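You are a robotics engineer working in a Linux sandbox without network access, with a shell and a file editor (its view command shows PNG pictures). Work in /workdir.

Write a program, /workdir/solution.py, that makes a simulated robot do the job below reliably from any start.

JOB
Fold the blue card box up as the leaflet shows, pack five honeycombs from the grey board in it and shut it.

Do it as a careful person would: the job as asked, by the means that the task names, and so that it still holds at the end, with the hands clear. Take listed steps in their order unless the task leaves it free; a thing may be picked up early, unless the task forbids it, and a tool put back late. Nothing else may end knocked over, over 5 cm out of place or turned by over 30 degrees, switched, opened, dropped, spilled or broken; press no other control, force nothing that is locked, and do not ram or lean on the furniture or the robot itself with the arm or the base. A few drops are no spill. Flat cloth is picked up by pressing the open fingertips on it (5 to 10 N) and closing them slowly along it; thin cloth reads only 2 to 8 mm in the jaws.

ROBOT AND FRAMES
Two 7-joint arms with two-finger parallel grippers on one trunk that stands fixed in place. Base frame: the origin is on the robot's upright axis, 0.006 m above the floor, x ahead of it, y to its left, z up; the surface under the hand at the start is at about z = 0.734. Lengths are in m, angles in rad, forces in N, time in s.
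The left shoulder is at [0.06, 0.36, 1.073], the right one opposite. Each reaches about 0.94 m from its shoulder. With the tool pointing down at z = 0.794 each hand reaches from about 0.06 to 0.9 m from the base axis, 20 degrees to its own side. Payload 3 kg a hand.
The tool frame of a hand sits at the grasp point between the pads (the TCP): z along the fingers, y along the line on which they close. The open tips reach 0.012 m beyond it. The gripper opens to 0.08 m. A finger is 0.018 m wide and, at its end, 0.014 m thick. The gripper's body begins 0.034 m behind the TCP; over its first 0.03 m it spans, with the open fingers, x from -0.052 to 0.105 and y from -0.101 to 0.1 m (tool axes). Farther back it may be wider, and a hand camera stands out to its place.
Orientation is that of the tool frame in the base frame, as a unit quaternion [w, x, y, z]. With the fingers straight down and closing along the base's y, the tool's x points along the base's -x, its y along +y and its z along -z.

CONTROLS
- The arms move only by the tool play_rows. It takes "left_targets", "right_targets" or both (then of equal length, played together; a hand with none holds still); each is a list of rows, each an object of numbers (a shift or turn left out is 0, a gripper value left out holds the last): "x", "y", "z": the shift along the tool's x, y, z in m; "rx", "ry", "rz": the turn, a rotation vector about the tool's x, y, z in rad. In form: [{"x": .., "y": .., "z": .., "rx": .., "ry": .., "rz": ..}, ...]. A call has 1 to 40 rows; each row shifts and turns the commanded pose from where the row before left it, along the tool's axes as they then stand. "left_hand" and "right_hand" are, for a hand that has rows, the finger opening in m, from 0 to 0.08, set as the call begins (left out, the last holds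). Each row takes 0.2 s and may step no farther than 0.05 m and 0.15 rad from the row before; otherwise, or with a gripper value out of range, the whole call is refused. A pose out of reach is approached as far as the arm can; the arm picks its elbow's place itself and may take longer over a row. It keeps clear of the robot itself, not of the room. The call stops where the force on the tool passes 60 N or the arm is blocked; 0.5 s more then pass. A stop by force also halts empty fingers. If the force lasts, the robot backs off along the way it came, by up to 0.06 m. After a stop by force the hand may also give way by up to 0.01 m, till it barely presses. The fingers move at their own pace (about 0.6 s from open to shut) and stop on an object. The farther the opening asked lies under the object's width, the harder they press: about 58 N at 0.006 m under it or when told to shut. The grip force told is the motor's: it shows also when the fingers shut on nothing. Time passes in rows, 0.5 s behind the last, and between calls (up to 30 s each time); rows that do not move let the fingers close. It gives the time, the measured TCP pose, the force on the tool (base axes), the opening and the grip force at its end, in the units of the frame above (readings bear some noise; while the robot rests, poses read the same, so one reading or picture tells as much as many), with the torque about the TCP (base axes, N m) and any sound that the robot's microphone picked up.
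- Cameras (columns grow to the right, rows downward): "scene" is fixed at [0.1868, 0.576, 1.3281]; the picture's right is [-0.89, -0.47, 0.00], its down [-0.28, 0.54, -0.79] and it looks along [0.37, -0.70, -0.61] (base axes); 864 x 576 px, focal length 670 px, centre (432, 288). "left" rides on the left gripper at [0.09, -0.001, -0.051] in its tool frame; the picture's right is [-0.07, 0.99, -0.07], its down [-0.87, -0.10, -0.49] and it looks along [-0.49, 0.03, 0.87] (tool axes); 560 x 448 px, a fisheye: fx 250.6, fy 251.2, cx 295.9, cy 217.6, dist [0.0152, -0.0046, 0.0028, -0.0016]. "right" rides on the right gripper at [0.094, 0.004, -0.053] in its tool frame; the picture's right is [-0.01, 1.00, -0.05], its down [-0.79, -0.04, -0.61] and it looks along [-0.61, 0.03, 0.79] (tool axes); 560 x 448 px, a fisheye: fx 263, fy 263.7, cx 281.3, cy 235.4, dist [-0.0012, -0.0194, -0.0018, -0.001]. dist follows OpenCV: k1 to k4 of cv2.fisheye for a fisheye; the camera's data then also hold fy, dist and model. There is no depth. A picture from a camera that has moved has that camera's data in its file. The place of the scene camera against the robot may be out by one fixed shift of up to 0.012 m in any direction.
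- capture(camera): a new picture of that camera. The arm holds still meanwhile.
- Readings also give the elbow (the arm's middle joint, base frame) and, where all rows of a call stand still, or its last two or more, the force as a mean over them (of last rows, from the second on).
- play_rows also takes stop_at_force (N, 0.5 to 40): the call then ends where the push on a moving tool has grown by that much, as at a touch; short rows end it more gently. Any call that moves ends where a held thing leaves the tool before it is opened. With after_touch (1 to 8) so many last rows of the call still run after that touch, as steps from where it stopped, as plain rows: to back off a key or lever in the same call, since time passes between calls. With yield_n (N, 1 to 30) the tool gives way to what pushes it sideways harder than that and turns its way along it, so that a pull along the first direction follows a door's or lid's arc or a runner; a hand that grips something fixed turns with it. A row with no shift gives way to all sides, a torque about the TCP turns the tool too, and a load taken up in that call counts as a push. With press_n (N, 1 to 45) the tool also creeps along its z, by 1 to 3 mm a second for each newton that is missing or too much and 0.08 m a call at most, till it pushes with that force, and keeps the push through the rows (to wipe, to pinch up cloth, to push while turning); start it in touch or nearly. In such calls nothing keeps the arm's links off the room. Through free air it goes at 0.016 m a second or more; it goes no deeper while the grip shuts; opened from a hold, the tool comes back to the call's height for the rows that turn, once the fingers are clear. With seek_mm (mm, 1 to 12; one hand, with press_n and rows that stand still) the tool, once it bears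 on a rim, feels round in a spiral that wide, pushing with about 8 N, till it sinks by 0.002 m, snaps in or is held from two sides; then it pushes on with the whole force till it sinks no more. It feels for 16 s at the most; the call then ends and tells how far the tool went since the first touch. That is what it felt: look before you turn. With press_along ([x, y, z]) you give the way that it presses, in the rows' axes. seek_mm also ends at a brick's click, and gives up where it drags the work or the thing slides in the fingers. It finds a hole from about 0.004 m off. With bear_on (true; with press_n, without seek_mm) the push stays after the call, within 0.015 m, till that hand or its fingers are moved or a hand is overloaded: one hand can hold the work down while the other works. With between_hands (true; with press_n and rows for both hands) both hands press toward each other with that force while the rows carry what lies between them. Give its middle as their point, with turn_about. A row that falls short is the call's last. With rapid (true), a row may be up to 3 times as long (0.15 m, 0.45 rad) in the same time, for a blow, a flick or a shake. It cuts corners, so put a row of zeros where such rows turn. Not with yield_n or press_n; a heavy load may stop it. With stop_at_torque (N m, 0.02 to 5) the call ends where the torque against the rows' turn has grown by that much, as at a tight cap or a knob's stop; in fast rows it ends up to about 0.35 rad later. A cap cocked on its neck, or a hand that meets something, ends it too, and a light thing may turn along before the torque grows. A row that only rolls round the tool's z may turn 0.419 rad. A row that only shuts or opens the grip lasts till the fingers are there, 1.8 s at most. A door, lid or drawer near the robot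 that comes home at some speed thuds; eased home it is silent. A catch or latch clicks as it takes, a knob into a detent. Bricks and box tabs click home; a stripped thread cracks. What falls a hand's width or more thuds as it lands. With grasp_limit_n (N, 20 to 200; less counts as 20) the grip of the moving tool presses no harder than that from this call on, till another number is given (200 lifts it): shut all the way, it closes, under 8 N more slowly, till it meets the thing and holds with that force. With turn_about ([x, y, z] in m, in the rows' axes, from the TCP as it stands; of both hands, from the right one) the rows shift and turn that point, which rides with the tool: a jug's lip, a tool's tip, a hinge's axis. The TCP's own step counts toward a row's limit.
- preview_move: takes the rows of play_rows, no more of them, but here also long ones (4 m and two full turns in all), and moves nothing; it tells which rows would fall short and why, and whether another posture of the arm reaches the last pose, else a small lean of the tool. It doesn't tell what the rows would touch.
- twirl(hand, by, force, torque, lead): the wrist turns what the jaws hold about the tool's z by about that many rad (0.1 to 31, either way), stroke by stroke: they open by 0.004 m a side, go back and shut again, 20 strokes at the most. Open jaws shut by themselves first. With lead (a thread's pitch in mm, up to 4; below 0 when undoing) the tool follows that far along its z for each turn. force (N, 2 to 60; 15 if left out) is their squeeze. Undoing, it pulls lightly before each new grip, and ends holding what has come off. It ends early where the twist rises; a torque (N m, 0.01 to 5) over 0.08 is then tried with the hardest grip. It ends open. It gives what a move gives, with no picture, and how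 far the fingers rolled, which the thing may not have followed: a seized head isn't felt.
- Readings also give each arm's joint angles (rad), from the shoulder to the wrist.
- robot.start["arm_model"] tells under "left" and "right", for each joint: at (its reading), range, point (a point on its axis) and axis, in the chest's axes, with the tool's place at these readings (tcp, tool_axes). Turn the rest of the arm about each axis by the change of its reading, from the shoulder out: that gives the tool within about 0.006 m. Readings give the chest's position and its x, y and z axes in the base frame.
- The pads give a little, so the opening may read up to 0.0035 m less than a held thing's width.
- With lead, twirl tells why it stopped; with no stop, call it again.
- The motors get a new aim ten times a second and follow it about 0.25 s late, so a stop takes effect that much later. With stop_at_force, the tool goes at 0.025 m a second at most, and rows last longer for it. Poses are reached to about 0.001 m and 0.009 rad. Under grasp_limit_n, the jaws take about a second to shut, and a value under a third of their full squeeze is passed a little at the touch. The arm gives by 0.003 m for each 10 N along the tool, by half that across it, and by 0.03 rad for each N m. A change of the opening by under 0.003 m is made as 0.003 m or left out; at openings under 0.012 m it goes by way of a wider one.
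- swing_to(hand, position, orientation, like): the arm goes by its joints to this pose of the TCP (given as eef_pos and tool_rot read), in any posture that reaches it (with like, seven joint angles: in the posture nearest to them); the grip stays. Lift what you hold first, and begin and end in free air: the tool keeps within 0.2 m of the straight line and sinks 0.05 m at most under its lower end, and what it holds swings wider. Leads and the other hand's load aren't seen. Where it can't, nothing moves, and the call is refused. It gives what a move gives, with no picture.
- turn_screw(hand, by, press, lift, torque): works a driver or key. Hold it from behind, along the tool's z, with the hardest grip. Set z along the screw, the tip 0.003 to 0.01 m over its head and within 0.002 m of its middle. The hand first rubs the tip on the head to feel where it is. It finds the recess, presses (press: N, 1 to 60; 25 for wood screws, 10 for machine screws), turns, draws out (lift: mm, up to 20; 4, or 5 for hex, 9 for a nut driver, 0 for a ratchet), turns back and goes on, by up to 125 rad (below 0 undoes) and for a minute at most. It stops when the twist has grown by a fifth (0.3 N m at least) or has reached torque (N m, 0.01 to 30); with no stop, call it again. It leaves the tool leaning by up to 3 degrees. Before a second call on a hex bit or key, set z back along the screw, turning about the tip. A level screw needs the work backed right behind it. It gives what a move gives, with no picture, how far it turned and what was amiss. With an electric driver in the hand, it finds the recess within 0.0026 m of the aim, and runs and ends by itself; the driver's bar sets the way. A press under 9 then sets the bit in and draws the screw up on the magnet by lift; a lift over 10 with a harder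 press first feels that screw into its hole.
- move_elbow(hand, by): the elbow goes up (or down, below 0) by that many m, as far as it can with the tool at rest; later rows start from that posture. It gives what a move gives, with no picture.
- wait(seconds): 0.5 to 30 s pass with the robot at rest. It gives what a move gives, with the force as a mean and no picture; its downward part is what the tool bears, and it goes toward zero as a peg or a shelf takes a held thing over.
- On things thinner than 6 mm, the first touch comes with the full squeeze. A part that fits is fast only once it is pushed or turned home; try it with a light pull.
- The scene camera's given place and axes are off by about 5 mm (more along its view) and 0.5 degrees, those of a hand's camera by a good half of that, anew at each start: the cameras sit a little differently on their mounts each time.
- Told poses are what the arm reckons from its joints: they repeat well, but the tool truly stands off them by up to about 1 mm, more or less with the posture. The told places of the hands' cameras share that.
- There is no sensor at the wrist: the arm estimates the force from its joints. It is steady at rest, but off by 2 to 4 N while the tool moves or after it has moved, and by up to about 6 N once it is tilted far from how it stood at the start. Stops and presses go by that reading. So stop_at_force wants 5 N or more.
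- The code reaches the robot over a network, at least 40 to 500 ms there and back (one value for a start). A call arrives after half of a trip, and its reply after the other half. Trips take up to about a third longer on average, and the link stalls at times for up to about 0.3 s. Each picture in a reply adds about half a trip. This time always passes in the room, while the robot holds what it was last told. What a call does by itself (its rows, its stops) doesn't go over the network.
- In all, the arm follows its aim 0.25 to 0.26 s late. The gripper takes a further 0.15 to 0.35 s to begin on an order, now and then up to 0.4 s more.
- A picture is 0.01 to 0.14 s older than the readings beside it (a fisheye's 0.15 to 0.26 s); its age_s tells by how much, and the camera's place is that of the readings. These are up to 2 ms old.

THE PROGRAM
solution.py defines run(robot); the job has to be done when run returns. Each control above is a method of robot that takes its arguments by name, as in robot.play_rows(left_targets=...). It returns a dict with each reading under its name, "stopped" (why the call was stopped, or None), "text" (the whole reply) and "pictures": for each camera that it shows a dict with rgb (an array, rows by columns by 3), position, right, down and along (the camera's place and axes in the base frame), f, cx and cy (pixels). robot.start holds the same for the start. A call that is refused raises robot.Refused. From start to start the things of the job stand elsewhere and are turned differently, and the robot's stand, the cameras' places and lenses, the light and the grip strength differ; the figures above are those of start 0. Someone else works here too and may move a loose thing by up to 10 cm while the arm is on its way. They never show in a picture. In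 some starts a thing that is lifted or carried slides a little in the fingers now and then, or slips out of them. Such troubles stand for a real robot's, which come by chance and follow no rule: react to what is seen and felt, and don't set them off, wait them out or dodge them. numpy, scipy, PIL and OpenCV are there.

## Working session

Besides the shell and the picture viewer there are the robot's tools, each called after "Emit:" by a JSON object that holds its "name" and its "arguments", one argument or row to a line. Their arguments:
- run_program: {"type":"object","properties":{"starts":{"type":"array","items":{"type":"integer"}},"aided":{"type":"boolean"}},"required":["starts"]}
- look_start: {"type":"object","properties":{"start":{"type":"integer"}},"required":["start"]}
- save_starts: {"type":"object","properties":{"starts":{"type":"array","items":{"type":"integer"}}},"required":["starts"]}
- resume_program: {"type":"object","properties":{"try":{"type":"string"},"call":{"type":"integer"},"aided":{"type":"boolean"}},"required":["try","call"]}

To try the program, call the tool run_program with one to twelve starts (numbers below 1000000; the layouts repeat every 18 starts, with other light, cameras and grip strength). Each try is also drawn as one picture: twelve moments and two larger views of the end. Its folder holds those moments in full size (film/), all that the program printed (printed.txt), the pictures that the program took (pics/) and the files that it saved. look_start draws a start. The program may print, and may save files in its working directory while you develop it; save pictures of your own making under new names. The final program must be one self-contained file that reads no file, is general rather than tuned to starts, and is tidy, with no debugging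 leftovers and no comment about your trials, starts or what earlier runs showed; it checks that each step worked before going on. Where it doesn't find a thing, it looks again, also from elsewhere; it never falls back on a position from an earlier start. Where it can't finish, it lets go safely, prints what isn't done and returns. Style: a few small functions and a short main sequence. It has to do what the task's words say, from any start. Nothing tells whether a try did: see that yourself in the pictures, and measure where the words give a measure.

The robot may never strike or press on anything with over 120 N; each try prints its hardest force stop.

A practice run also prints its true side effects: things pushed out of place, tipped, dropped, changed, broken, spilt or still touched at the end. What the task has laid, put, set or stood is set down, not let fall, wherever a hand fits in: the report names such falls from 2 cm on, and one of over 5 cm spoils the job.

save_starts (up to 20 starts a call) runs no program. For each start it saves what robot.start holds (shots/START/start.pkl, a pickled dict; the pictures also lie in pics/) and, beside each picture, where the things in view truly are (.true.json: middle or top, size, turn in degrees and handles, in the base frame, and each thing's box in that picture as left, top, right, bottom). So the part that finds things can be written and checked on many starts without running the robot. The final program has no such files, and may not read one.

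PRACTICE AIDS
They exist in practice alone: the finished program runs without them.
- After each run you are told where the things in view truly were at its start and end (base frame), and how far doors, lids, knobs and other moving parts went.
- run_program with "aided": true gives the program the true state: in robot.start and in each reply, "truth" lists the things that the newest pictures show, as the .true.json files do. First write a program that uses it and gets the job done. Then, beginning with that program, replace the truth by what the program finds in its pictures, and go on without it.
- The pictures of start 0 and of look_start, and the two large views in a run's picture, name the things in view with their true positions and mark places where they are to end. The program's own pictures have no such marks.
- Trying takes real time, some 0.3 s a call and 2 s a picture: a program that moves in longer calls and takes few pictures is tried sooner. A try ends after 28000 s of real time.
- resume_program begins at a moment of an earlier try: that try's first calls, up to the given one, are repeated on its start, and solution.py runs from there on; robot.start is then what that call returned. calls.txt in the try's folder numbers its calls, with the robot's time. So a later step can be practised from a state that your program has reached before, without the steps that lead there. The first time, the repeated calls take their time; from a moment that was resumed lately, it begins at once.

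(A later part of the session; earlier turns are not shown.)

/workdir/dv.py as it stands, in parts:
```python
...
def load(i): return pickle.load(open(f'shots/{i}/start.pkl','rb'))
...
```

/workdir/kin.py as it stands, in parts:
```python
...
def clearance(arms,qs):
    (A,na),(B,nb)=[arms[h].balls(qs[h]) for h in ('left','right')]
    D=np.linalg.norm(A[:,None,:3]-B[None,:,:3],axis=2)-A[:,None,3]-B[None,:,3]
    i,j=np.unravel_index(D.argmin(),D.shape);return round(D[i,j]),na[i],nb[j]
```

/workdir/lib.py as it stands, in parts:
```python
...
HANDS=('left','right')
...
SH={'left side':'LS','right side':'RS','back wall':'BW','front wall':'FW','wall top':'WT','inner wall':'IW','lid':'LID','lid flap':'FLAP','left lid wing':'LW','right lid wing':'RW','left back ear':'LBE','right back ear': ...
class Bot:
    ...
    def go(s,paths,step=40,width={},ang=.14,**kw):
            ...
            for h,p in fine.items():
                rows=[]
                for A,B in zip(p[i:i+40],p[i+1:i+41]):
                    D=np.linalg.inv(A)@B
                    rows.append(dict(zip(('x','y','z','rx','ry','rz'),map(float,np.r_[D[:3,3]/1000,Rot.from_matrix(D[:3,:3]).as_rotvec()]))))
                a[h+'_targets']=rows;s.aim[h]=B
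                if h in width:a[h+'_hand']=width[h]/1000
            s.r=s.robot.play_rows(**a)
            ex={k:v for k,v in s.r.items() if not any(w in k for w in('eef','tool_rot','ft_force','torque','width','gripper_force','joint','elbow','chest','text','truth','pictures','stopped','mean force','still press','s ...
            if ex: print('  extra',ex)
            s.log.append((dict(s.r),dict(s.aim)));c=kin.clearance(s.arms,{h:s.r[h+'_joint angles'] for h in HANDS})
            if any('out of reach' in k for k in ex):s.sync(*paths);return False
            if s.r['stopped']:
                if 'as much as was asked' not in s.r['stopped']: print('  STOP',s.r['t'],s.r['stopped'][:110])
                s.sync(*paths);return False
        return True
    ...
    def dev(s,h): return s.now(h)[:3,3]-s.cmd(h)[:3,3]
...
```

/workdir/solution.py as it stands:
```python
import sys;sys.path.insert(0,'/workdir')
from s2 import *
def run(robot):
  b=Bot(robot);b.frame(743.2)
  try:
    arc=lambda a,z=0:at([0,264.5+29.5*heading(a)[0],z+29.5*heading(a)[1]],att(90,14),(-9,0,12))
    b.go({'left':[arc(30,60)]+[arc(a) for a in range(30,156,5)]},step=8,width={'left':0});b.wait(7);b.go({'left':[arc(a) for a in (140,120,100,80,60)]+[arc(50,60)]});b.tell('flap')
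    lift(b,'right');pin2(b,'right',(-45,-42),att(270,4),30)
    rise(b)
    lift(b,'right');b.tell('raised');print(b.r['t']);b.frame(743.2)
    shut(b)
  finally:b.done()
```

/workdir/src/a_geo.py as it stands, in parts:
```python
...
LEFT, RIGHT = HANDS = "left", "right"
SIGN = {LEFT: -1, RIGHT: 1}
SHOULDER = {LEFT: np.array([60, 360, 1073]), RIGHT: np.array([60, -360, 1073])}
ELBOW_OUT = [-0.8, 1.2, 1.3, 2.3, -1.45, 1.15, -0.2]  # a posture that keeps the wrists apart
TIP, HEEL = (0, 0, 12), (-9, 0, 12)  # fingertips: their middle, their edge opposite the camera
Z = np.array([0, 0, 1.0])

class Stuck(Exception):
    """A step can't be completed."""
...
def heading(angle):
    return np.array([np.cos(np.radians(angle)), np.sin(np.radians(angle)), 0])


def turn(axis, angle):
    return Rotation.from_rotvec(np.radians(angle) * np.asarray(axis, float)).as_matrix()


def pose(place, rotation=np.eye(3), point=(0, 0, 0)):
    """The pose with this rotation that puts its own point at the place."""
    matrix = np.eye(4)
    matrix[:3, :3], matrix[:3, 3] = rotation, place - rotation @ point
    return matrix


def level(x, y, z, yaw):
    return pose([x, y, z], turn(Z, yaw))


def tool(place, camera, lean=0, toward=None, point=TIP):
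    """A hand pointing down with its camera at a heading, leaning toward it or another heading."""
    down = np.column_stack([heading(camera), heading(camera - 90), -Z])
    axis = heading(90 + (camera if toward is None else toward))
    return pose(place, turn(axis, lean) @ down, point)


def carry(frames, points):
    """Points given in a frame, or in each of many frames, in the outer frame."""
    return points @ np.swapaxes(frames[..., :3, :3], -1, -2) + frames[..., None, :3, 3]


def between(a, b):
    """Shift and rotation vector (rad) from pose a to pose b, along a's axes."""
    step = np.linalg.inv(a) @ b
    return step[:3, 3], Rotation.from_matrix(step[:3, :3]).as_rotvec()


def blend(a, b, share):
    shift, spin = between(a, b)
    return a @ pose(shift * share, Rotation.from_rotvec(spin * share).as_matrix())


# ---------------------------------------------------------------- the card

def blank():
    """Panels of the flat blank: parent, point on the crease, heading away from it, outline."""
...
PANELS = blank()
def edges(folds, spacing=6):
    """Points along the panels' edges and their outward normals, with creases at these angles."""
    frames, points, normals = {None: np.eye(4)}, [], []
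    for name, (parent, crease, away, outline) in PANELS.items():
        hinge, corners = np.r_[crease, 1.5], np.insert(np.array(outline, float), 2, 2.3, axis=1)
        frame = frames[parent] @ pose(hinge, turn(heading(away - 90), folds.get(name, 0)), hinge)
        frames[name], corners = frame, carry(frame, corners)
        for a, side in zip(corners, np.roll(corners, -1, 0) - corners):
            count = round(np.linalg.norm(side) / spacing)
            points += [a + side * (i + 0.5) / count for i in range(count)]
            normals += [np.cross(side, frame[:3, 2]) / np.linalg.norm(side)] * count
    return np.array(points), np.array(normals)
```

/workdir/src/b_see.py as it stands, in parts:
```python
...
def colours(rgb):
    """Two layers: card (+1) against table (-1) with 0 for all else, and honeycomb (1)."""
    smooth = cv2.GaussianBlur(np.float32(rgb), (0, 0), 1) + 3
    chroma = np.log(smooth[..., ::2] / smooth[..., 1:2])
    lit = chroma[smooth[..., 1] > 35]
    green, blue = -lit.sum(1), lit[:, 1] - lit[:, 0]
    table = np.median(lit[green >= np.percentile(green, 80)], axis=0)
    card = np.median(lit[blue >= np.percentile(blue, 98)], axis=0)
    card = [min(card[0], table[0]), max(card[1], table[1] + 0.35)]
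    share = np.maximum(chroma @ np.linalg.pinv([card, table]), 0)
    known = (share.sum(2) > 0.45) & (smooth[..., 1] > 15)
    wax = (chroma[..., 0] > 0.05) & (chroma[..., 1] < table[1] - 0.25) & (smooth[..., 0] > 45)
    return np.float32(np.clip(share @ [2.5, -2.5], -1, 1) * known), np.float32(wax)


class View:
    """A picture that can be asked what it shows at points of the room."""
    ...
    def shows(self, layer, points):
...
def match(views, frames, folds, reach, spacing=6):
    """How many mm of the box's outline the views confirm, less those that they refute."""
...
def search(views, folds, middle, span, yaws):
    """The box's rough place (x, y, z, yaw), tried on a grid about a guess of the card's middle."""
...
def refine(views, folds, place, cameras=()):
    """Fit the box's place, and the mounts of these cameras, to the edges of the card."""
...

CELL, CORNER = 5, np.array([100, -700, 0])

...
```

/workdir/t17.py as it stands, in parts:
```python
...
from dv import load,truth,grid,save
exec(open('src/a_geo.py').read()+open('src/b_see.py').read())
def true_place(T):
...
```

```bash
cd /workdir && python - <<'EOF'
s=open('src/a_geo.py').read()
s=s.replace('''        hinge, corners = np.r_[crease, 1.5], np.insert(np.array(outline, float), 2, 2.3, axis=1)
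        frame = frames[parent] @ pose(hinge, turn(heading(away - 90), folds.get(name, 0)), hinge)
        frames[name], corners = frame, carry(frame, corners)
''','''        hinge, bend = np.r_[crease, 1.5], turn(heading(away - 90), folds.get(name, 0))
        frames[name] = frame = frames[parent] @ pose(hinge, bend, hinge)
        face = 2.3 if frame[2, 2] > 0.99 else 0
        corners = carry(frame, np.insert(np.array(outline, float), 2, face, axis=1))
''')
s=s.replace('''

# ---------------------------------------------------------------- the card''','''

def slack(hand, poses):
    """How far the wrist stays inside the shell that the arm reaches with ease."""
    span = np.linalg.norm(poses[..., :3, 3] - 207 * poses[..., :3, 2] - SHOULDER[hand], axis=-1)
    return np.minimum(span - 375, 775 - span)


# ---------------------------------------------------------------- the card''')
open('src/a_geo.py','w').write(s)
s=open('src/b_see.py').read()
s=s.replace('''    known = (share.sum(2) > 0.45) & (smooth[..., 1] > 15)
    wax = (chroma[..., 0] > 0.05) & (chroma[..., 1] < table[1] - 0.25) & (smooth[..., 0] > 45)
''','''    wax = (chroma[..., 0] > -0.1) & (chroma[..., 1] < table[1] - 0.22) & (smooth[..., 0] > 35)
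    known = (share.sum(2) > 0.45) & (smooth[..., 1] > 15) & ~wax
''')
s=s[:s.index('CELL, CORNER')]+'''class Table:
    """A map of the table: its rim, the things on it and the middle of the blank."""
    CELL, CORNER = 5, np.array([100, -700])

    def __init__(self, views, z):
        flat = self.CORNER + self.CELL * np.moveaxis(np.mgrid[:200, :300], 0, -1)
        grid = np.insert(flat * 1.0, 2, z, axis=-1)
        seen = np.array([view.shows(view.card, grid) for view in views])
        blue = ndimage.gaussian_filter((seen > 0.5).any(0) * 1.0, 110 / self.CELL)
        self.middle = grid.reshape(-1, 3)[blue.argmax()]
        clear = self.patches(ndimage.binary_closing((abs(seen) > 0.5).any(0)), 5, 200000)
        if not clear.any():
            raise Stuck("the table isn't in view")
        hull = cv2.convexHull(cv2.findNonZero(np.uint8(clear)))
        top = cv2.fillConvexPoly(np.zeros(clear.shape), hull, 1) > 0
        distance = ndimage.distance_transform_edt
        self.rim = (distance(top) - distance(~top)) * self.CELL
        self.room = distance(~self.patches(top & ~clear, 3, 12000)) * self.CELL
        wax = np.mean([view.shows(view.wax, grid + 28 * Z) for view in views], axis=0)
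        spots = ndimage.white_tophat(wax * (self.room == 0), 13)
        self.board = grid.reshape(-1, 3)[ndimage.gaussian_filter(spots, 60 / self.CELL).argmax()]

    def patches(self, mask, thinnest, area):
        labels, _ = ndimage.label(ndimage.binary_opening(mask, iterations=thinnest))
        return (labels > 0) & (np.bincount(labels.ravel())[labels] * self.CELL ** 2 > area)

    def least(self, layer, points):
        """The smallest distance, in the layer rim or room, of each set of points."""
        cells = np.moveaxis((points[..., :2] - self.CORNER) / self.CELL, -1, 0)
        return ndimage.map_coordinates(layer, cells, order=1, mode="nearest").min(-1)


def honeycombs(view, frame, middle, foot, span=170):
    """Middle, heading of a flat and width of each honeycomb near a point of the box frame."""
    flat = middle[:2] + np.moveaxis(np.mgrid[-span:span, -span:span], 0, -1)
    cuts = (carry(frame, np.insert(flat, 2, foot + z, axis=-1)) for z in (1, 17))
    solid = ndimage.binary_fill_holes(np.all([view.shows(view.wax, c) > 0.5 for c in cuts], axis=0))
    depth, found = ndimage.distance_transform_edt(solid), []
    while depth.max() > 8:
        radius, peak = depth.max(), flat.reshape(-1, 2)[depth.argmax()]
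        away = np.linalg.norm(flat - peak, axis=-1)
        own = flat[solid & (away < max(1.2 * radius, 21))]
        corner = np.angle(np.sum(((own - own.mean(0)) @ [1, 1j]) ** 6), deg=True) / 6
        if radius < 25 and solid[abs(away - 29) < 2].mean() < 0.5:
            found.append((np.r_[own.mean(0), 0], corner + 30, np.sqrt(len(own) / 0.866)))
        depth[away < 1.5 * radius + 3] = 0
    return found
'''
open('src/b_see.py','w').write(s)
EOF
cat > src/c_bot.py <<'EOF'


# ---------------------------------------------------------------- the robot

class Bot:
    """The robot and what it knows of the box. Its moves are given in the box frame."""

    def __init__(self, robot):
        self.robot, self.told = robot, robot.start
        self.mounts = {name: np.zeros(6) for name in ("scene", *HANDS)}
        self.place, self.folds, self.table = np.zeros(4), {}, None
        self.aims, self.holds = {}, {}
        self.settle(*HANDS)

    @property
    def frame(self):
        return level(*self.place)

    def local(self, poses):
        return np.linalg.inv(self.frame) @ poses

    def measured(self, hand):
        rotation = Rotation.from_quat(np.roll(self.told[f"{hand}_tool_rot"], -1))
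        return pose(np.array(self.told[f"{hand}_eef_pos"]) * 1000, rotation.as_matrix())

    def tip(self, hand, point=TIP):
        return carry(self.local(self.measured(hand)), np.array(point))[0]

    def width(self, hand):
        return self.told[f"{hand}_width"] * 1000

    def settle(self, *hands):
        self.aims.update({hand: self.measured(hand) for hand in hands})

    def play(self, paths, step, width=None, **options):
        """Lead hands through poses by step mm a row. Returns why they stopped short, if they did."""
        marks = list(zip(*([self.aims[hand], *self.frame @ np.reshape(path, (-1, 4, 4))]
                           for hand, path in paths.items())))
        rows = []
        for starts, ends in zip(marks, marks[1:]):
            count = 1 + int(max(max(np.linalg.norm(shift) / step, np.linalg.norm(spin) / 0.14)
                                for shift, spin in map(between, starts, ends)))
            rows += [[blend(a, b, (i + 1) / count) for a, b in zip(starts, ends)]
                     for i in range(count)]
        for first in range(0, len(rows), 40):
            for hand, poses in zip(paths, zip(*rows[first:first + 40])):
                options[f"{hand}_targets"] = [
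                    dict(zip(("x", "y", "z", "rx", "ry", "rz"), np.r_[shift / 1000, spin].tolist()))
                    for shift, spin in map(between, (self.aims[hand], *poses), poses)]
                if width is not None:
                    options[f"{hand}_hand"] = float(width) / 1000
                self.aims[hand] = poses[-1]
            self.told = self.robot.play_rows(**options)
            trouble = self.told["stopped"] or next((k for k in self.told if "out of reach" in k), "")
            if trouble:
                self.settle(*paths)
                return trouble

    def move(self, hand, path, step=30, width=None, **options):
        trouble = self.play({hand: path}, step, width, **options)
        if trouble:
            raise Stuck(trouble)

    def ease(self, hand, path, step=5, width=None, limit=35):
        """A slow move that gives up where it meets more than limit N."""
        self.move(hand, path, step, width, stop_at_force=limit)

    def shifted(self, hand, by):
        return pose(by) @ self.local(self.aims[hand])

    def touch(self, hand, lowest=-8, force=6):
        """Go down till the fingertips bear on something, and return its height."""
        if not self.play({hand: self.shifted(hand, (lowest - self.tip(hand)[2]) * Z)}, 3,
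                         stop_at_force=force):
            raise Stuck(f"the {hand} hand found nothing under it")
        return self.tip(hand)[2]

    def wait(self, seconds):
        self.told = self.robot.wait(seconds=seconds)

    def swing(self, hand, target):
        quaternion = np.roll(Rotation.from_matrix(target[:3, :3]).as_quat(), 1)
        self.told = self.robot.swing_to(hand=hand, position=(target[:3, 3] / 1000).tolist(),
                                        orientation=quaternion.tolist(), like=ELBOW_OUT)
        self.settle(hand)

    def hold(self, hand, grip, force):
        """Pin the card down. The push slants toward the shoulder, since the arm gives outward."""
        self.move(hand, [pose(90 * Z) @ grip, pose(60 * Z) @ grip], width=0)
        self.ease(hand, pose(8 * Z) @ grip, limit=8)
        self.touch(hand)
        back = (SHOULDER[hand] - self.aims[hand][:3, 3]) * [1, 1, 0]
        way = self.aims[hand][:3, :3].T @ (0.29 * back / np.linalg.norm(back) - 0.96 * Z)
        self.holds[hand] = pose(-way * force / 2.2)
        self.move(hand, [self.shifted(hand, 0 * Z)] * 4, press_n=force, bear_on=True,
                  press_along=way.tolist())
        self.settle(hand)

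    def release(self):
        while self.holds:
            hand, back = self.holds.popitem()
            self.move(hand, self.local(self.aims[hand] @ back), 6)
            self.settle(hand)
        self.withdraw()

    def withdraw(self):
        """Take the free hands up and out to their sides, from where they overlook the box."""
        x, y, z = np.clip(self.place[0], 480, 600), np.clip(self.place[1], -60, 260), self.place[2]
        for hand in HANDS:
            s = SIGN[hand]
            post = self.local(tool([x, y + 25 - 195 * s, z + 190], 180 + 70 * s))
            if hand not in self.holds and not np.allclose(self.frame @ post, self.aims[hand], atol=9):
                self.move(hand, [self.shifted(hand, max(0, 120 - self.tip(hand)[2]) * Z), post], 40)
                self.settle(hand)

    def see(self, *cameras):
        return [View(name, self.robot.capture(camera=name)["pictures"][name], self.mounts)
                for name in cameras]

    def look(self):
        """Find the box anew, also where it has been moved, and return the views."""
        self.withdraw()
        views = self.see("scene", *(hand for hand in HANDS if hand not in self.holds))
        middle, yaw = self.place[:3] + 65 * heading(self.place[3] + 90), self.place[3]
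        rough = search(views, self.folds, middle, 120, yaw + np.arange(-20, 21, 5))
        self.place = refine(views, self.folds, rough)
        return views


def survey(bot):
    """Map the table and find the blank, with pictures from more places till it is found."""
    views = [View(name, picture, bot.mounts) for name, picture in bot.told["pictures"].items()]
    for x, y in (480, 100), (600, 0), (450, 200):
        for hand in HANDS:
            bot.swing(hand, tool([x, y - 290 * SIGN[hand], TABLE + 280], 180))
        views += bot.see("scene", *HANDS)
        bot.place = search(views[-3:], {}, Table(views[-3:], TABLE).middle, 60, range(-220, 140, 5))
        views += bot.look()
        if match(views[-3:], bot.frame, {}, 10) > 1000:
            bot.table = Table(views, TABLE)
            return
    raise Stuck("the flat box isn't in view")


def calibrate(bot):
    """Feel the table's height, and learn the cameras' mounts from views of the flat blank."""
    views, heights = [], []
    for hand, s in SIGN.items():
        bot.move(hand, tool([20 * s, -20 * s, 25], 225 + 90 * s), width=0)
        heights.append(bot.touch(hand, -20) - 3)
        for camera, height in (-65, 130), (0, 200), (55, 130):
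            bot.move(hand, tool([20 * s, 40 - 60 * s, height], 220 + (90 + camera) * s), 40, 80)
            views += bot.see(hand)
        bot.withdraw()
    bot.place[2] += np.mean(heights)
    bot.place = refine(views + bot.see(*bot.mounts), {}, bot.place, list(bot.mounts))


# ---------------------------------------------------------------- sliding the box

def best_place(bot, station):
    """Where the box has room on the table, and both arms can do a station's work."""
    places = np.array(list(product(range(440, 661, 10), range(-40, 321, 10), [bot.place[2]],
                                   station["yaws"])))
    frames, table = np.array([level(*place) for place in places]), bot.table
    fingers, palms = (carry(frames, np.insert(station[k], 2, 0, axis=1)) for k in ("fingers", "palms"))
    margins = [table.least(table.rim, fingers), table.least(table.room, fingers) - 25,
               table.least(table.room, palms),
               table.least(table.room, carry(frames, edges(bot.folds, 30)[0])) - 10]
    margins += [slack(hand, frames @ tool([u, v, 0], 0)) for hand, u, v in station["wrists"]]
    detour = np.linalg.norm((places - station["ideal"]) * [1, 1, 0, 8], axis=1)
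    return places[np.argmax(np.minimum(np.min(margins, axis=0), 20) - 0.05 * detour)]


def best_route(bot, goal):
    """Frames on a way to the goal that is bowed so as to keep the card off other things."""
    shares, table = np.linspace(0, 1, 41)[:, None], bot.table
    bows = np.array(list(product(range(-120, 121, 20), range(-120, 121, 20), [0], [0])))
    routes = np.array([[level(*place) for place in bot.place + shares * (goal - bot.place)
                        + np.sin(np.pi * shares) * bow] for bow in bows])
    card = carry(routes, edges(bot.folds, 20)[0])
    wants = [2 * (30 - table.least(table.room, card)), -0.3 * table.least(table.rim, card)]
    wants += [-slack(hand, pose([0, -130 * s, 0]) @ routes @ tool(0 * Z, 0)) for hand, s in SIGN.items()]
    return routes[np.argmin((np.maximum(wants, 0) ** 2).sum((0, 2)) + 0.1 * (bows ** 2).sum(1))]


def best_grips(bot, route):
    """Where the two hands press on the card, and the part of the route that they can follow."""
    choices = []
    for v, across in [(95, 90)] + [(-10, a) for a in range(0, 360, 10) if not bot.folds]:
        grips = {hand: tool([0, v, 3] - 105 * s * heading(across), across + 90 + 90 * s, 4)
                 for hand, s in SIGN.items()}
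        skew = np.degrees(np.arccos(np.clip(route[:, 1, :3] @ heading(across), -1, 1)))
        tips = carry(route, np.array([grip[:3, 3] for grip in grips.values()]))
        margin = np.min([3 * (55 - skew), bot.table.least(bot.table.rim, tips) - 25,
                         *(slack(hand, route @ grip) for hand, grip in grips.items())], axis=0)
        count = np.argmin(np.r_[margin > 0, False])
        choices.append((count, margin[:max(count, 1)].min(), grips))
    count, _, grips = max(choices, key=lambda choice: choice[:2])
    if count < 2:
        raise Stuck("the box lies out of reach")
    return grips, route[:count]


def slide(bot, goal):
    """Draw the card toward the goal under the fingertips of both hands."""
    grips, route = best_grips(bot, best_route(bot, goal))
    for hand, grip in grips.items():
        bot.move(hand, [pose(100 * Z) @ grip, pose(55 * Z) @ grip], width=0)
    heights = [bot.touch(hand, -25) - 3 for hand in HANDS]
    if np.ptp(heights) < 2.5:
        paths = {hand: bot.local(route[1:]) @ bot.shifted(hand, 0 * Z) for hand in HANDS}
        bot.play({hand: [bot.shifted(hand, 0 * Z)] * 3 + list(path) for hand, path in paths.items()},
                 15, press_n=12)
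        shift, spin = between(bot.frame, route[-1])
        bot.place += np.r_[bot.frame[:3, :3] @ shift + np.mean(heights) * Z, np.degrees(spin[2])]
    bot.play({hand: bot.shifted(hand, 25 * Z) for hand in HANDS}, 10)
    bot.settle(*HANDS)


def secure(bot, station, hold=None):
    """See that the box lies at a station and, where a hold is given, is pinned down by it."""
    goal = best_place(bot, station)
    for _ in range(10):
        bot.look()
        if np.linalg.norm((bot.place - goal) * [1, 1, 0, 4]) > 22:
            bot.release()
            slide(bot, goal)
        elif hold and np.linalg.norm((bot.tip(hold[0]) - carry(hold[1], np.array(TIP)))[0, :2]) > 7:
            bot.release()
            bot.hold(*hold)
        else:
            return
    raise Stuck("the box can't be brought to a place to work at")
EOF
cat > src/d_fold.py <<'EOF'


# ---------------------------------------------------------------- folding

def feel_edge(bot, hand, edge, out, width=0):
    """Set a fingertip on the table against the card's edge; return the offset from its pose."""
    outside = pose(9 * out) @ edge
    bot.move(hand, [pose(90 * Z) @ outside, pose(45 * Z) @ outside], width=width)
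    bot.ease(hand, pose(8 * Z) @ outside, limit=8)
    offset = bot.touch(hand) * Z
    if offset[2] > 2.2:
        raise Stuck("the finger came down on the card, not beside it")
    bot.move(hand, [pose(offset) @ outside, pose(offset - 5 * out) @ edge], 3)
    return offset + out * ((bot.tip(hand, 0 * Z) - edge[:3, 3]) @ out)


def crease(bot, hand, name, root, angle, cameras):
    """Lift a flat panel by its edge and bend it over so far that it springs back to upright."""
    away, outline = PANELS[name][2:]
    out, root = heading(away), np.r_[root, 0.0]
    depth = max((outline - root[:2]) @ out[:2])
    flank = np.array([0, 14 * np.sign(heading(cameras[0] + 90) @ out), 12])
    pusher = flank if cameras[0] == cameras[1] else np.array(HEEL)

    def arc(a, bite=4.5):
        share, radius = np.interp(a, [65, 105], [0, 1]), depth - np.interp(a, [50, 85], [bite, 9])
        return tool(root + radius * heading(a) @ [out, Z, Z], np.interp(share, [0, 1], cameras),
                    np.interp(a, [10, 50], [0, 14]), away, flank + share * (pusher - flank))

    root += feel_edge(bot, hand, arc(0, 0), out)
    bot.ease(hand, [arc(a) for a in range(0, angle + 1, 5)])
    bot.wait(7)
    bot.move(hand, [arc(a) for a in range(angle, 59, -15)] + [pose(15 * out + 50 * Z) @ arc(60)], 12)


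def fold_side(bot, hand):
    s = SIGN[hand]
    crease(bot, hand, f"{hand} side", (81.5 * s, -45 * s), 150, (180 + 90 * s, 270 + 90 * s))


def fold_ears(bot, hand):
    """Sweep the two ears at this hand's end of the box in with the pads of the open fingers."""
    end = -SIGN[hand]
    for s, seconds in (-end, 1), (end, 5):
        def push(u, v, z=11):
            return tool([s * (u - 38), end * v, z], 90 * end, 10, point=HEEL)

        sweep = [push(*[84, 73.3] + 46 * heading(90 + a)[:2]) for a in range(-30, 91, 10)]
        bot.move(hand, [pose(85 * Z) @ sweep[0], pose(50 * Z) @ sweep[0]], width=76)
        bot.ease(hand, sweep[0], limit=8)
        bot.ease(hand, sweep + [push(38, 45)], limit=25)
        bot.wait(seconds)
        bot.move(hand, [push(38, 100), push(38, 105, 70)], 15)


def fold_front(bot):
    """Raise the front wall, and roll its top and the inner wall over the ears."""
    flank, pad = (0, -30.5, 12), (0, -16.5, 12)

    def hand(v, z, lean, point, tilt=10):
        return pose([0, v, z] + offset, turn([0, 1, 0], tilt) @ tool(Z, 0, lean, 270)[:3, :3], point)

    def lift(a, bite=0):
        v, z, _ = heading(a) * (np.interp(a, [0, 15, 65, 92], [91.5, 92, 91, 84]) - bite)
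        share = np.interp(a, [5, 50], [0, 1])
        return hand(-76.5 - v, z, 20 * share, flank, 10 * share)

    def roll(a):
        v, z, _ = heading(a) * np.interp(a, [0, 90], [43, 36])
        return hand(v - 73, z + 48, 20, flank)

    offset = 0 * Z
    offset = feel_edge(bot, RIGHT, lift(0, -3.3), heading(270), 33)
    bot.move(RIGHT, [lift(0), lift(10), lift(5), lift(3, -9), lift(0, -9), lift(0)], 3)
    bot.ease(RIGHT, [lift(a) for a in range(5, 91, 5)] + [roll(a) for a in range(75, 29, -15)])
    tuck = [(-49, 56, 20), (-46, 48, 20), (-48, 60, 20), (-57, 60, 20), (-52, 53, 20),
            (-47.5, 45, 20), (-46.5, 35, 10), (-48.5, 25, 0), (-48.5, 14, 0)]
    bot.ease(RIGHT, [hand(*mark, pad) for mark in tuck], 3)
    bot.ease(RIGHT, hand(-48.5, 13, 0, pad, 0), 3)
    for width in 27, 21, 15:
        bot.move(RIGHT, [tool([0, width / 2 - 80.5, 13] + offset, 0)] * 2, width=width)
    latch(bot, offset)


def latch(bot, offset):
    """Push the inner wall's foot over the slots and draw it down till its tabs click home."""
    for push in 0, 2, 4:
        def pad(v, z):
            return tool([0, v, z] + offset, 0, point=(0, -10, 12))

        bot.move(RIGHT, [pad(-65, 13), pad(-77 - push, 13)], 1.5, 20)
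        heard = bot.told.get("heard", "")
        bot.move(RIGHT, pad(-77 - push, 3 - push), 0.5)
        heard += bot.told.get("heard", "")
        bot.move(RIGHT, pad(-65, 9), 1.5)
        if "click" in heard:
            break
    bot.move(RIGHT, [pad(-63, 12), pad(-63, 65)], 10)
    bot.move(RIGHT, [tool([0, -66, 65] + offset, 0)] * 4, width=0)
    if bot.touch(RIGHT, 30, 25) - offset[2] > 50:
        raise Stuck("the inner wall's tabs aren't in their slots")


def fold_wing(bot, side):
    crease(bot, LEFT, f"{side} wing", (77.2 * SIGN[side], 236), 155, (90, 90))


def fold_flap(bot):
    crease(bot, LEFT, "flap", (0, 264.5), 155, (180, 90))


def raise_back(bot):
    """Take the flap and draw the lid up by it, which bends the back wall's crease only."""
    def arc(a, radius=189.5):
        v, z, _ = radius * heading(a)
        return tool([50, 76.5 + v, 1.5 + z], 180, 0.27 * a, 270, (0, 0, 19))

    bot.move(LEFT, [pose(90 * Z) @ arc(0), pose(45 * Z) @ arc(0)], width=50)
    bot.ease(LEFT, arc(0, 188), limit=8)
    bot.move(LEFT, [arc(0, 188)] * 5, width=0)
    if not 1 < bot.width(LEFT) < 6:
        raise Stuck("the flap isn't between the fingers")
    bot.move(LEFT, [arc(a) for a in range(2, 87, 4)], 8)
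    bot.wait(6)
    bot.move(LEFT, [arc(75), arc(65), arc(52)], 15)
    bot.move(LEFT, [arc(52)] * 3, width=60)
    bot.move(LEFT, [pose([0, -12, 45]) @ arc(52), tool([0, 200, 230], 180)], 15)
EOF
cat > src/e_pack.py <<'EOF'


# ---------------------------------------------------------------- packing and shutting

SLOTS = np.array([(0, 2, 0), (-29, 38, 0), (29, 38, 0), (-29, -34, 0), (29, -34, 0)], float)


def peer(bot, spot, height, foot):
    """The honeycombs that the right hand's camera sees from straight above a spot."""
    eye = (92, 0, -52)
    posts = [tool(spot + height * Z, camera, 15, camera + 180, eye) for camera in range(270, 169, -20)]
    bot.move(RIGHT, max(posts, key=lambda post: min(slack(RIGHT, bot.frame @ post), 25)), 40)
    bot.settle(RIGHT)
    return honeycombs(bot.see(RIGHT)[0], bot.frame, spot, foot)


def best_grasp(bot, comb, others):
    """The room beside the fingers and the camera's heading for the best pair of flats."""
    middle, flat, width = comb
    walls = edges(bot.folds)[0]
    things = [(point, 14) for point in walls[walls[:, 2] > 20]]
    things += [(other, size * 0.58) for other, _, size in others if np.linalg.norm(other - middle) > 15]

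    def room(camera):
        return min(max(abs((point - middle) @ heading(camera + 90)) - width / 2 - 14,
                       abs((point - middle) @ heading(camera)) - 9) - size for point, size in things)

    cameras = 170 + (flat + 90 - 170) % 60 + np.array([0, 60, 120])
    return max((min(room(camera), 15) - abs(camera - 250) / 100, camera) for camera in cameras)


def move_comb(bot, comb, others, target):
    """Take a honeycomb by two flats and set it down at the target, if it stays in the fingers."""
    middle, _, width = comb
    room, camera = best_grasp(bot, comb, others)
    opening = width + 2 * np.clip(room / 2, 3, 7)
    bot.move(RIGHT, [tool(middle + z * Z, camera) for z in (90, 55)], width=opening)
    foot = bot.touch(RIGHT)
    if foot > 25:
        raise Stuck("the fingers came down on something")
    bot.move(RIGHT, tool(middle + (foot + 5) * Z, camera), 5)
    bot.move(RIGHT, [tool(middle + (foot + 5) * Z, camera)] * 7, width=0, grasp_limit_n=20)
    width = bot.width(RIGHT)
    if width < 12:
        raise Stuck("no honeycomb is between the fingers")
    bot.move(RIGHT, [tool(middle + 60 * Z, camera), tool(target + 60 * Z, 270)], 20)
    bot.ease(RIGHT, tool(target + 28 * Z, 270), limit=8)
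    bot.touch(RIGHT)
    bot.move(RIGHT, [bot.shifted(RIGHT, 0.5 * Z)] * 4, width=width + 7)
    bot.move(RIGHT, bot.shifted(RIGHT, 60 * Z), 15)


def pack(bot):
    """Fill the five places in the tray, looking anew at the tray and the board each time."""
    for _ in range(12):
        inside = peer(bot, 0 * Z, 190, 3)
        free = [slot for slot in SLOTS if all(np.linalg.norm(c[0] - slot) > 12 for c in inside)]
        if not free:
            return
        board = carry(bot.local(np.eye(4)), bot.table.board)[0] * [1, 1, 0]
        loose = [comb for comb in peer(bot, board, 230, 18)
                 if np.linalg.norm(SLOTS - comb[0], axis=1).min() > 60]
        if not loose:
            break
        spot = max(loose, key=lambda comb: best_grasp(bot, comb, loose))[0]
        near = peer(bot, spot, 170, 18)
        move_comb(bot, min(near, key=lambda comb: np.linalg.norm(comb[0] - spot)), near, free[0])
    raise Stuck("not all five honeycombs are in the box")


def shut(bot):
    """The left hand rolls the lid over with its palm; the right backs the box, then tucks the flap."""
    def back(v, z, lean):
        return tool([0, v, z], 180, lean, 90, (0, -14, 12))

    def front(v, z):
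        return tool([0, v, z], 270, 15, point=HEEL)

    def flap(a):
        return front(*[-54, 104.7] - 28 * heading(a - 3)[:2])

    bot.move(LEFT, [back(340, 200, 5), back(340, 50, 12)], width=0)
    bot.ease(LEFT, back(340, 8, 12), limit=8)
    bot.move(RIGHT, [front(-90, 110), front(-90, 60)], width=0, grasp_limit_n=200)
    bot.ease(RIGHT, [front(-90, 36), front(-79, 36)], limit=8)
    bot.ease(LEFT, [back(305, 8, 12), back(250, 30, 25), back(170, 80, 30), back(110, 85, 30),
                    back(85, 70, 30), back(79, 40, 30), back(79, 39, 21), back(79, 37, 12)], limit=15)
    bot.move(RIGHT, [front(-125, 36), front(-120, 100)], 15)
    bot.ease(LEFT, back(79, 31, 0), limit=15)
    bot.ease(RIGHT, [pose([0, -10, 0]) @ flap(35), *map(flap, (45, 60, 75, 90))], limit=15)
    if bot.play({LEFT: [back(79, 31, -6), back(79, 31, -12)],
                 RIGHT: [front(-61.5, 63), front(-66, 55)]}, 3, stop_at_force=15):
        raise Stuck("the flap doesn't go in behind the front wall")
    bot.move(RIGHT, [front(-100, 60), front(-160, 100)], 15)
    bot.ease(LEFT, back(84, 31, -20), 2, limit=15)
    bot.move(LEFT, [back(90, 45, -10), back(150, 120, 0)], 15)
    bot.move(RIGHT, [tool([0, -52, 100], 270), tool([0, -52, 75], 270)])
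    bot.ease(RIGHT, tool([0, -52, 48], 270), 3, limit=15)
    bot.wait(6)
EOF
cat > src/f_main.py <<'EOF'


# ---------------------------------------------------------------- the job

# Stations: where the arms work best, and the points of the box frame that their work needs.
FOR_TRAY = {"ideal": (540, 130, 0, -40), "yaws": range(-50, -29, 5),
            "fingers": [(-160, 45), (160, -45), (0, -190), (0, -225), (-82, -77), (125, -135)],
            "palms": [(-240, 45), (190, 125)],
            "wrists": [(LEFT, -185, 45), (LEFT, 70, 160), (RIGHT, 185, -45), (RIGHT, -70, -160),
                       (RIGHT, 35, -245)]}
FOR_LID = {"ideal": (530, 115, 0, -10), "yaws": range(-20, 6, 5),
           "fingers": [(-148, 236), (148, 236), (0, 330), (0, -100), (-82, -77)],
           "palms": [(-235, 236), (235, 236), (0, 450)],
           "wrists": [(LEFT, -175, 236), (LEFT, 175, 236), (LEFT, 0, 400), (RIGHT, -18, 88)]}

# Holds: which hand pins the card, how, and with how many N.
LEFT_ON_FLOOR = LEFT, tool([-40, 48, 3], 135, 11), 33
RIGHT_ON_FLOOR = RIGHT, tool([40, -48, 3], 315, 11), 33
ON_LID = RIGHT, tool([0, 153, 3], 270, 18, 255), 42
IN_TRAY = RIGHT, tool([-45, -42, 3], 270, 4), 30

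# Folds: station, hold, the move with its arguments, and the angles that it leaves.
FOLDS = [
    (FOR_TRAY, LEFT_ON_FLOOR, (fold_side, RIGHT), {"right side": 87}),
    (FOR_TRAY, RIGHT_ON_FLOOR, (fold_side, LEFT), {"left side": 87}),
    (FOR_TRAY, RIGHT_ON_FLOOR, (fold_ears, LEFT), {"left back ear": 82, "right back ear": 82}),
    (FOR_TRAY, LEFT_ON_FLOOR, (fold_ears, RIGHT), {"left front ear": 85, "right front ear": 85}),
    (FOR_TRAY, LEFT_ON_FLOOR, (fold_front,), {"front": 90, "top": 88, "inner": 92}),
    (FOR_LID, ON_LID, (fold_wing, LEFT), {"left wing": 90}),
    (FOR_LID, ON_LID, (fold_wing, RIGHT), {"right wing": 90}),
    (FOR_LID, ON_LID, (fold_flap,), {"flap": 92}),
    (FOR_LID, IN_TRAY, (raise_back,), {"back": 38, "flap": 52})]


def achieved(bot, angles):
    """Whether the pictures show creases nearer to these angles than to their former ones."""
    bot.withdraw()
    views = bot.see("scene", *(hand for hand in HANDS if hand not in bot.holds))

    def score(share):
        partly = {name: share * a + (1 - share) * bot.folds.get(name, 0) for name, a in angles.items()}
        return match(views, bot.frame, {**bot.folds, **partly}, 5)

    return max(map(score, (0.8, 0.9, 1))) > max(map(score, (0, 0.2, 0.4, 0.6))) - 20


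def fold(bot, station, hold, action, angles):
    """Make one fold and check it; try again where it didn't take."""
    for _ in range(3):
        secure(bot, station, hold)
        action[0](bot, *action[1:])
        if achieved(bot, angles):
            bot.folds.update(angles)
            return
    raise Stuck("not folded: " + ", ".join(angles))


def run(robot):
    bot = Bot(robot)
    survey(bot)
    secure(bot, FOR_TRAY)
    calibrate(bot)
    for step in FOLDS:
        fold(bot, *step)
    bot.release()
    pack(bot)
    secure(bot, FOR_LID)
    shut(bot)
    bot.withdraw()
EOF
sed -i 's/^Z = np.array(\[0, 0, 1.0\])/TABLE = 738  # the rough height of the table, till it has been felt\n&/' src/a_geo.py
cat > mk.sh <<'EOF'
#!/bin/bash
# ./mk.sh final | ./mk.sh FIRST LAST [RUN]   (dev harness)
cd /workdir; cat src/[a-f]_*.py > prog.py
if [ "$1" = final ]; then cp prog.py solution.py; else (cat prog.py; echo "FIRST,LAST,RUN=$1,$2,'$3'"; cat harness.py) > solution.py; fi
python -c "import solution"
EOF
cat > harness.py <<'EOF'
# ---- dev harness
import sys,pickle,glob,time,traceback
sys.path.insert(0,'/workdir');import kin
from lib import SH
np.set_printoptions(precision=1,suppress=True,linewidth=200)
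OUT=[];TRACE=[];PICS=[]
def say(*a): OUT.append(' '.join(map(str,a)));open('dev.txt','w').write('\n'.join(OUT)+'\n')
class Spy:
    def __init__(s,robot):
        s.r=robot;s.start=robot.start;s.Refused=robot.Refused;s.n=0;s.T={};s.bot=None;s.low=(999,);s.last=robot.start;s.note(robot.start)
        s.arms={h:kin.Arm(pickle.load(open('/workdir/shots/11/start.pkl','rb')),h) for h in HANDS}
    def note(s,r):
        s.fresh={}
        for t in r.get('truth') or []:
            if t['name'].startswith('blue'):s.T[t['name'][14:]]=s.fresh[t['name'][14:]]=t
    def angles(s,T=None): return {SH[k]:round(t['now']) for k,t in (s.T if T is None else T).items() if 'now' in t}
    def err(s):
        if '' not in s.T:return ''
        t=s.T[''];return s.bot.local(pose(np.array(t['centre'])*1000-1.5*Z))[:3,3],round(float((t['yaw']-s.bot.place[3]+180)%360-180),1)
    def __getattr__(s,name):
        def call(**k):
            r=getattr(s.r,name)(**k);s.n+=1;s.note(r)
            st=[f'{f.name}:{f.lineno}' for f in traceback.extract_stack() if f.name not in('call','play','move','ease','run','fold','<lambda>','wrap','<listcomp>') and 'solution' in f.filename]
            if name=='capture':
                p=dict(r['pictures'][k['camera']]);p['rgb']=cv2.imencode('.png',p['rgb'])[1];PICS.append((s.n,k['camera'],p,s.bot.place.copy(),dict(s.bot.folds),dict(s.bot.mounts),dict(s.T),[t for t in r.get('truth') or [] if t['name']=='honeycomb']));return r
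            s.last=r;c=kin.clearance(s.arms,{h:r[h+'_joint angles'] for h in HANDS});s.low=min(s.low,(*c,s.n))
            ex={k:v for k,v in r.items() if not any(w in k for w in('eef','tool_rot','ft_force','torque','width','gripper_force','joint','elbow','chest','text','truth','pictures','stopped','mean force','still press','so far')) and k!='t'}
            if r['stopped'] and 'as much as was asked' not in r['stopped']:ex['stopped']=r['stopped'][:130]
            if ex:say('  !',s.n,st[-1],str(ex)[:260])
            s.bot.told=r;R=s.bot.frame[:3,:3]
            TRACE.append(dict(n=s.n,t=r['t'],st=st,A=s.angles(s.fresh),err=s.err(),stop=bool(r['stopped']),hands=[h for h in HANDS if h+'_targets' in k],tip={h:s.bot.tip(h) for h in HANDS},F={h:R.T@r[h+'_ft_force'] for h in HANDS},W={h:r[h+'_width']*1000 for h in HANDS},dev={h:R.T@(s.bot.measured(h)-s.bot.aims[h])[:3,3] for h in HANDS},q={h:r[h+'_joint angles'] for h in HANDS},c=c,combs=[(s.bot.local(pose(np.array(t['centre'])*1000))[:3,3],t['yaw']-s.bot.place[3],t['tilt']) for t in r.get('truth') or [] if t['name']=='honeycomb']))
            return r
        return call
def logged(name,fmt):
    f=globals()[name]
    def wrap(*a,**k):
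        try:r=f(*a,**k)
        except Stuck as e:say('  X',name,a[0].robot.n,str(e)[:150]);raise
        m=fmt(r,*a)
        if m:say('  ',name,m)
        return r
    globals()[name]=wrap
logged('slide',lambda r,b,g:f'{b.robot.n} to {b.place} goal {g} err {b.robot.err()}')
logged('achieved',lambda r,b,g:'' if r else f'NO {b.robot.n} {g} {b.robot.angles()}')
STAGES=[('survey',survey),('slide',lambda b:secure(b,FOR_TRAY)),('calib',calibrate)]+[(list(s[3])[0],lambda b,s=s:fold(b,*s)) for s in FOLDS]+[('pack',lambda b:(b.release(),pack(b))),('shut',lambda b:(secure(b,FOR_LID),shut(b),b.withdraw()))]
def run(robot):
    spy=Spy(robot);bot=spy.bot=Bot(spy)
    if FIRST:
        S=[pickle.load(open(f,'rb')) for f in glob.glob(f'/workdir/runs/{RUN}*/state{FIRST}.pkl')];s=min(S,key=lambda s:abs(s['t']-robot.start['t'])+np.linalg.norm(s['p']-bot.aims[LEFT]))
        bot.place,bot.folds,bot.holds,spy.T,spy.n=s['place'],s['folds'],s['holds'],s['T'],s['n'];bot.mounts.update(s['mounts']);bot.table=Table.__new__(Table);bot.table.__dict__=s['table']
    try:
        for i,(name,f) in list(enumerate(STAGES))[FIRST:LAST+1]:
            old=spy.angles();spy.low=(999,)
            try:f(bot)
            finally:say(i,name,'call',spy.n,'t',round(spy.last['t']),'err',*spy.err(),' '.join(f'{k}={v}' for k,v in spy.angles().items() if abs(v-old.get(k,0))>1),'clr',*spy.low)
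            pickle.dump(dict(t=spy.last['t'],p=bot.aims[LEFT],n=spy.n,place=bot.place,folds=bot.folds,holds=bot.holds,mounts=bot.mounts,T=spy.T,table=bot.table.__dict__),open(f'state{i+1}.pkl','wb'))
    except Exception as e:
        say('FAILED',repr(e)[:200],[f'{f.name}:{f.lineno}' for f in traceback.extract_tb(e.__traceback__)][1:]);print(OUT[-1][:150]);bot.see('scene',*HANDS)
    finally:pickle.dump(TRACE,open('trace.pkl','wb'));pickle.dump(PICS,open('pics.pkl','wb'))
EOF
chmod +x mk.sh; ./mk.sh 0 7; wc -l prog.py
cat > t20.py <<'EOF'
# offline: clearance of the exact choreography on a grid of stations
import prog as P, ana, numpy as np
from prog import *
class Mock(Bot):
    def __init__(s):s.place=np.zeros(4);s.folds={};s.holds={};s.aims={h:np.eye(4) for h in HANDS};s.rec=[];s.told={'heard':'click','left_width':.003}
    def measured(s,h):return s.aims[h]
    def play(s,paths,step,width=None,**k):
        for h,p in paths.items():
            p=np.reshape(p,(-1,4,4));s.rec+=[(h,T) for T in p[::-3]];s.aims[h]=p[-1]
    def touch(s,h,lowest=0,force=0):return 0
    def wait(s,t):pass
def feel(bot,hand,edge,out,width=0):
    bot.move(hand,pose(9*out+90*Z)@edge);bot.move(hand,pose(9*out)@edge);return 0*Z
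P.feel_edge=feel
def margins(steps,L):
    FR=ana.frames(L);M={}
    for st,hold,act,ang in steps:
        b=Mock();act[0](b,*act[1:]);M[list(ang)[0]]=ana.margin(FR,b.rec[0][0],[T for h,T in b.rec],hold[1])
    return M
if __name__=='__main__':
  X=range(460,661,30);Y=range(-20,301,40)
  for steps,YAW in (FOLDS[:5],(-55,-50,-45,-40,-35,-30,-25)),(FOLDS[5:],(-25,-20,-15,-10,-5,0,5)):
    M=margins(steps,[(x,y,a) for a in YAW for y in Y for x in X]);m=np.min(list(M.values()),0);r=np.minimum(m[:,1],m[:,2]*3);print(YAW,list(Y)[::-1])
    for t,s in('reach',r),('clear',np.where(r>0,m[:,0],-99)):
        s=s.reshape(len(YAW),len(Y),len(X));print(t)
        for i in range(len(X))[::-1]:print(X[i],'  '.join(''.join('.' if v==-99 or v<0 and t=='reach' else '-' if v<0 else str(min(9,int(v//10))) for v in s[a,::-1,i]) for a in range(len(YAW))))
    print({k:(v[r>0,0].min().round().item(),v[r>0,0].max().round().item()) for k,v in M.items()})
EOF
python t20.py
```

```text
786 prog.py
(-55, -50, -45, -40, -35, -30, -25) [300, 260, 220, 180, 140, 100, 60, 20, -20]
reach
640 ..00.....  ...00....  ....0....  .....0...  .....00..  ......00.  .......00
610 ..2221...  ..12210..  ...13210.  ...02321.  ....02320  .....1232  ......123
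580 .1454321.  .03554310  ..1455421  ..0246532  ...135643  ...013554  ....02355
550 036876431  025776542  .14667653  .02456764  ..1345775  ..0245686  ...024677
520 145556641  244445641  133334642  022234542  .11123453  .00012454  ....02355
490 33223442.  21112341.  10001231.  0...01220  .....0220  .....0131  ......132
460 10000120.  .....01..  ......1..  ......0..  .......0.  .......1.  .......10
clear
640 ..00.....  ...00....  ....0....  .....0...  .....00..  ......00.  .......00
610 ..0000...  ..00000..  ...00000.  ...00000.  ....00000  .....0000  ......000
580 .0000000.  .00000000  ..0000000  ..0000000  ...000000  ...000000  ....00000
550 000000000  000000000  .00000000  .00000000  ..0000000  ..0000000  ...000000
520 000000000  000000000  000000000  000000000  .00000000  .00000000  ....00000
490 00000000.  00000000.  00000000.  0...00000  .....0000  .....0000  ......000
460 00000000.  .....00..  ......0..  ......0..  .......0.  .......0.  .......00
{'right side': (54.0, 54.0), 'left side': (54.0, 54.0), 'left back ear': (21.0, 21.0), 'left front ear': (21.0, 21.0), 'front': (6.0, 6.0)}
(-25, -20, -15, -10, -5, 0, 5) [300, 260, 220, 180, 140, 100, 60, 20, -20]
reach
640 .........  .........  .........  .........  .........  .......00  ......022
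610 .........  .........  .........  ......0..  ......010  ......132  ......244
580 .........  .........  ......10.  ......221  .....0243  .....0334  .....0123
550 .....00..  .....0210  .....0332  .....1344  .....1223  ......012  ........1
520 .....1321  .....2432  .....2334  ....01112  .......01  .........  .........
490 ....03443  ....12233  ....00012  ........0  .........  .........  .........
460 ....22223  ....0.001  .........  .........  .........  .........  .........
clear
640 .........  .........  .........  .........  .........  .......22  ......222
610 .........  .........  .........  ......0..  ......122  ......222  ......222
580 .........  .........  ......00.  ......112  .....2222  .....2222  .....2222
550 .....--..  .....-000  .....0111  .....1222  .....2222  ......222  ........2
520 .....--00  .....0011  .....1122  ....12222  .......22  .........  .........
490 ....-0001  ....00112  ....11222  ........2  .........  .........  .........
460 ....00111  ....0.122  .........  .........  .........  .........  .........
{'left wing': (46.0, 46.0), 'right wing': (-9.0, 48.0), 'flap': (49.0, 49.0), 'back': (23.0, 23.0)}
```

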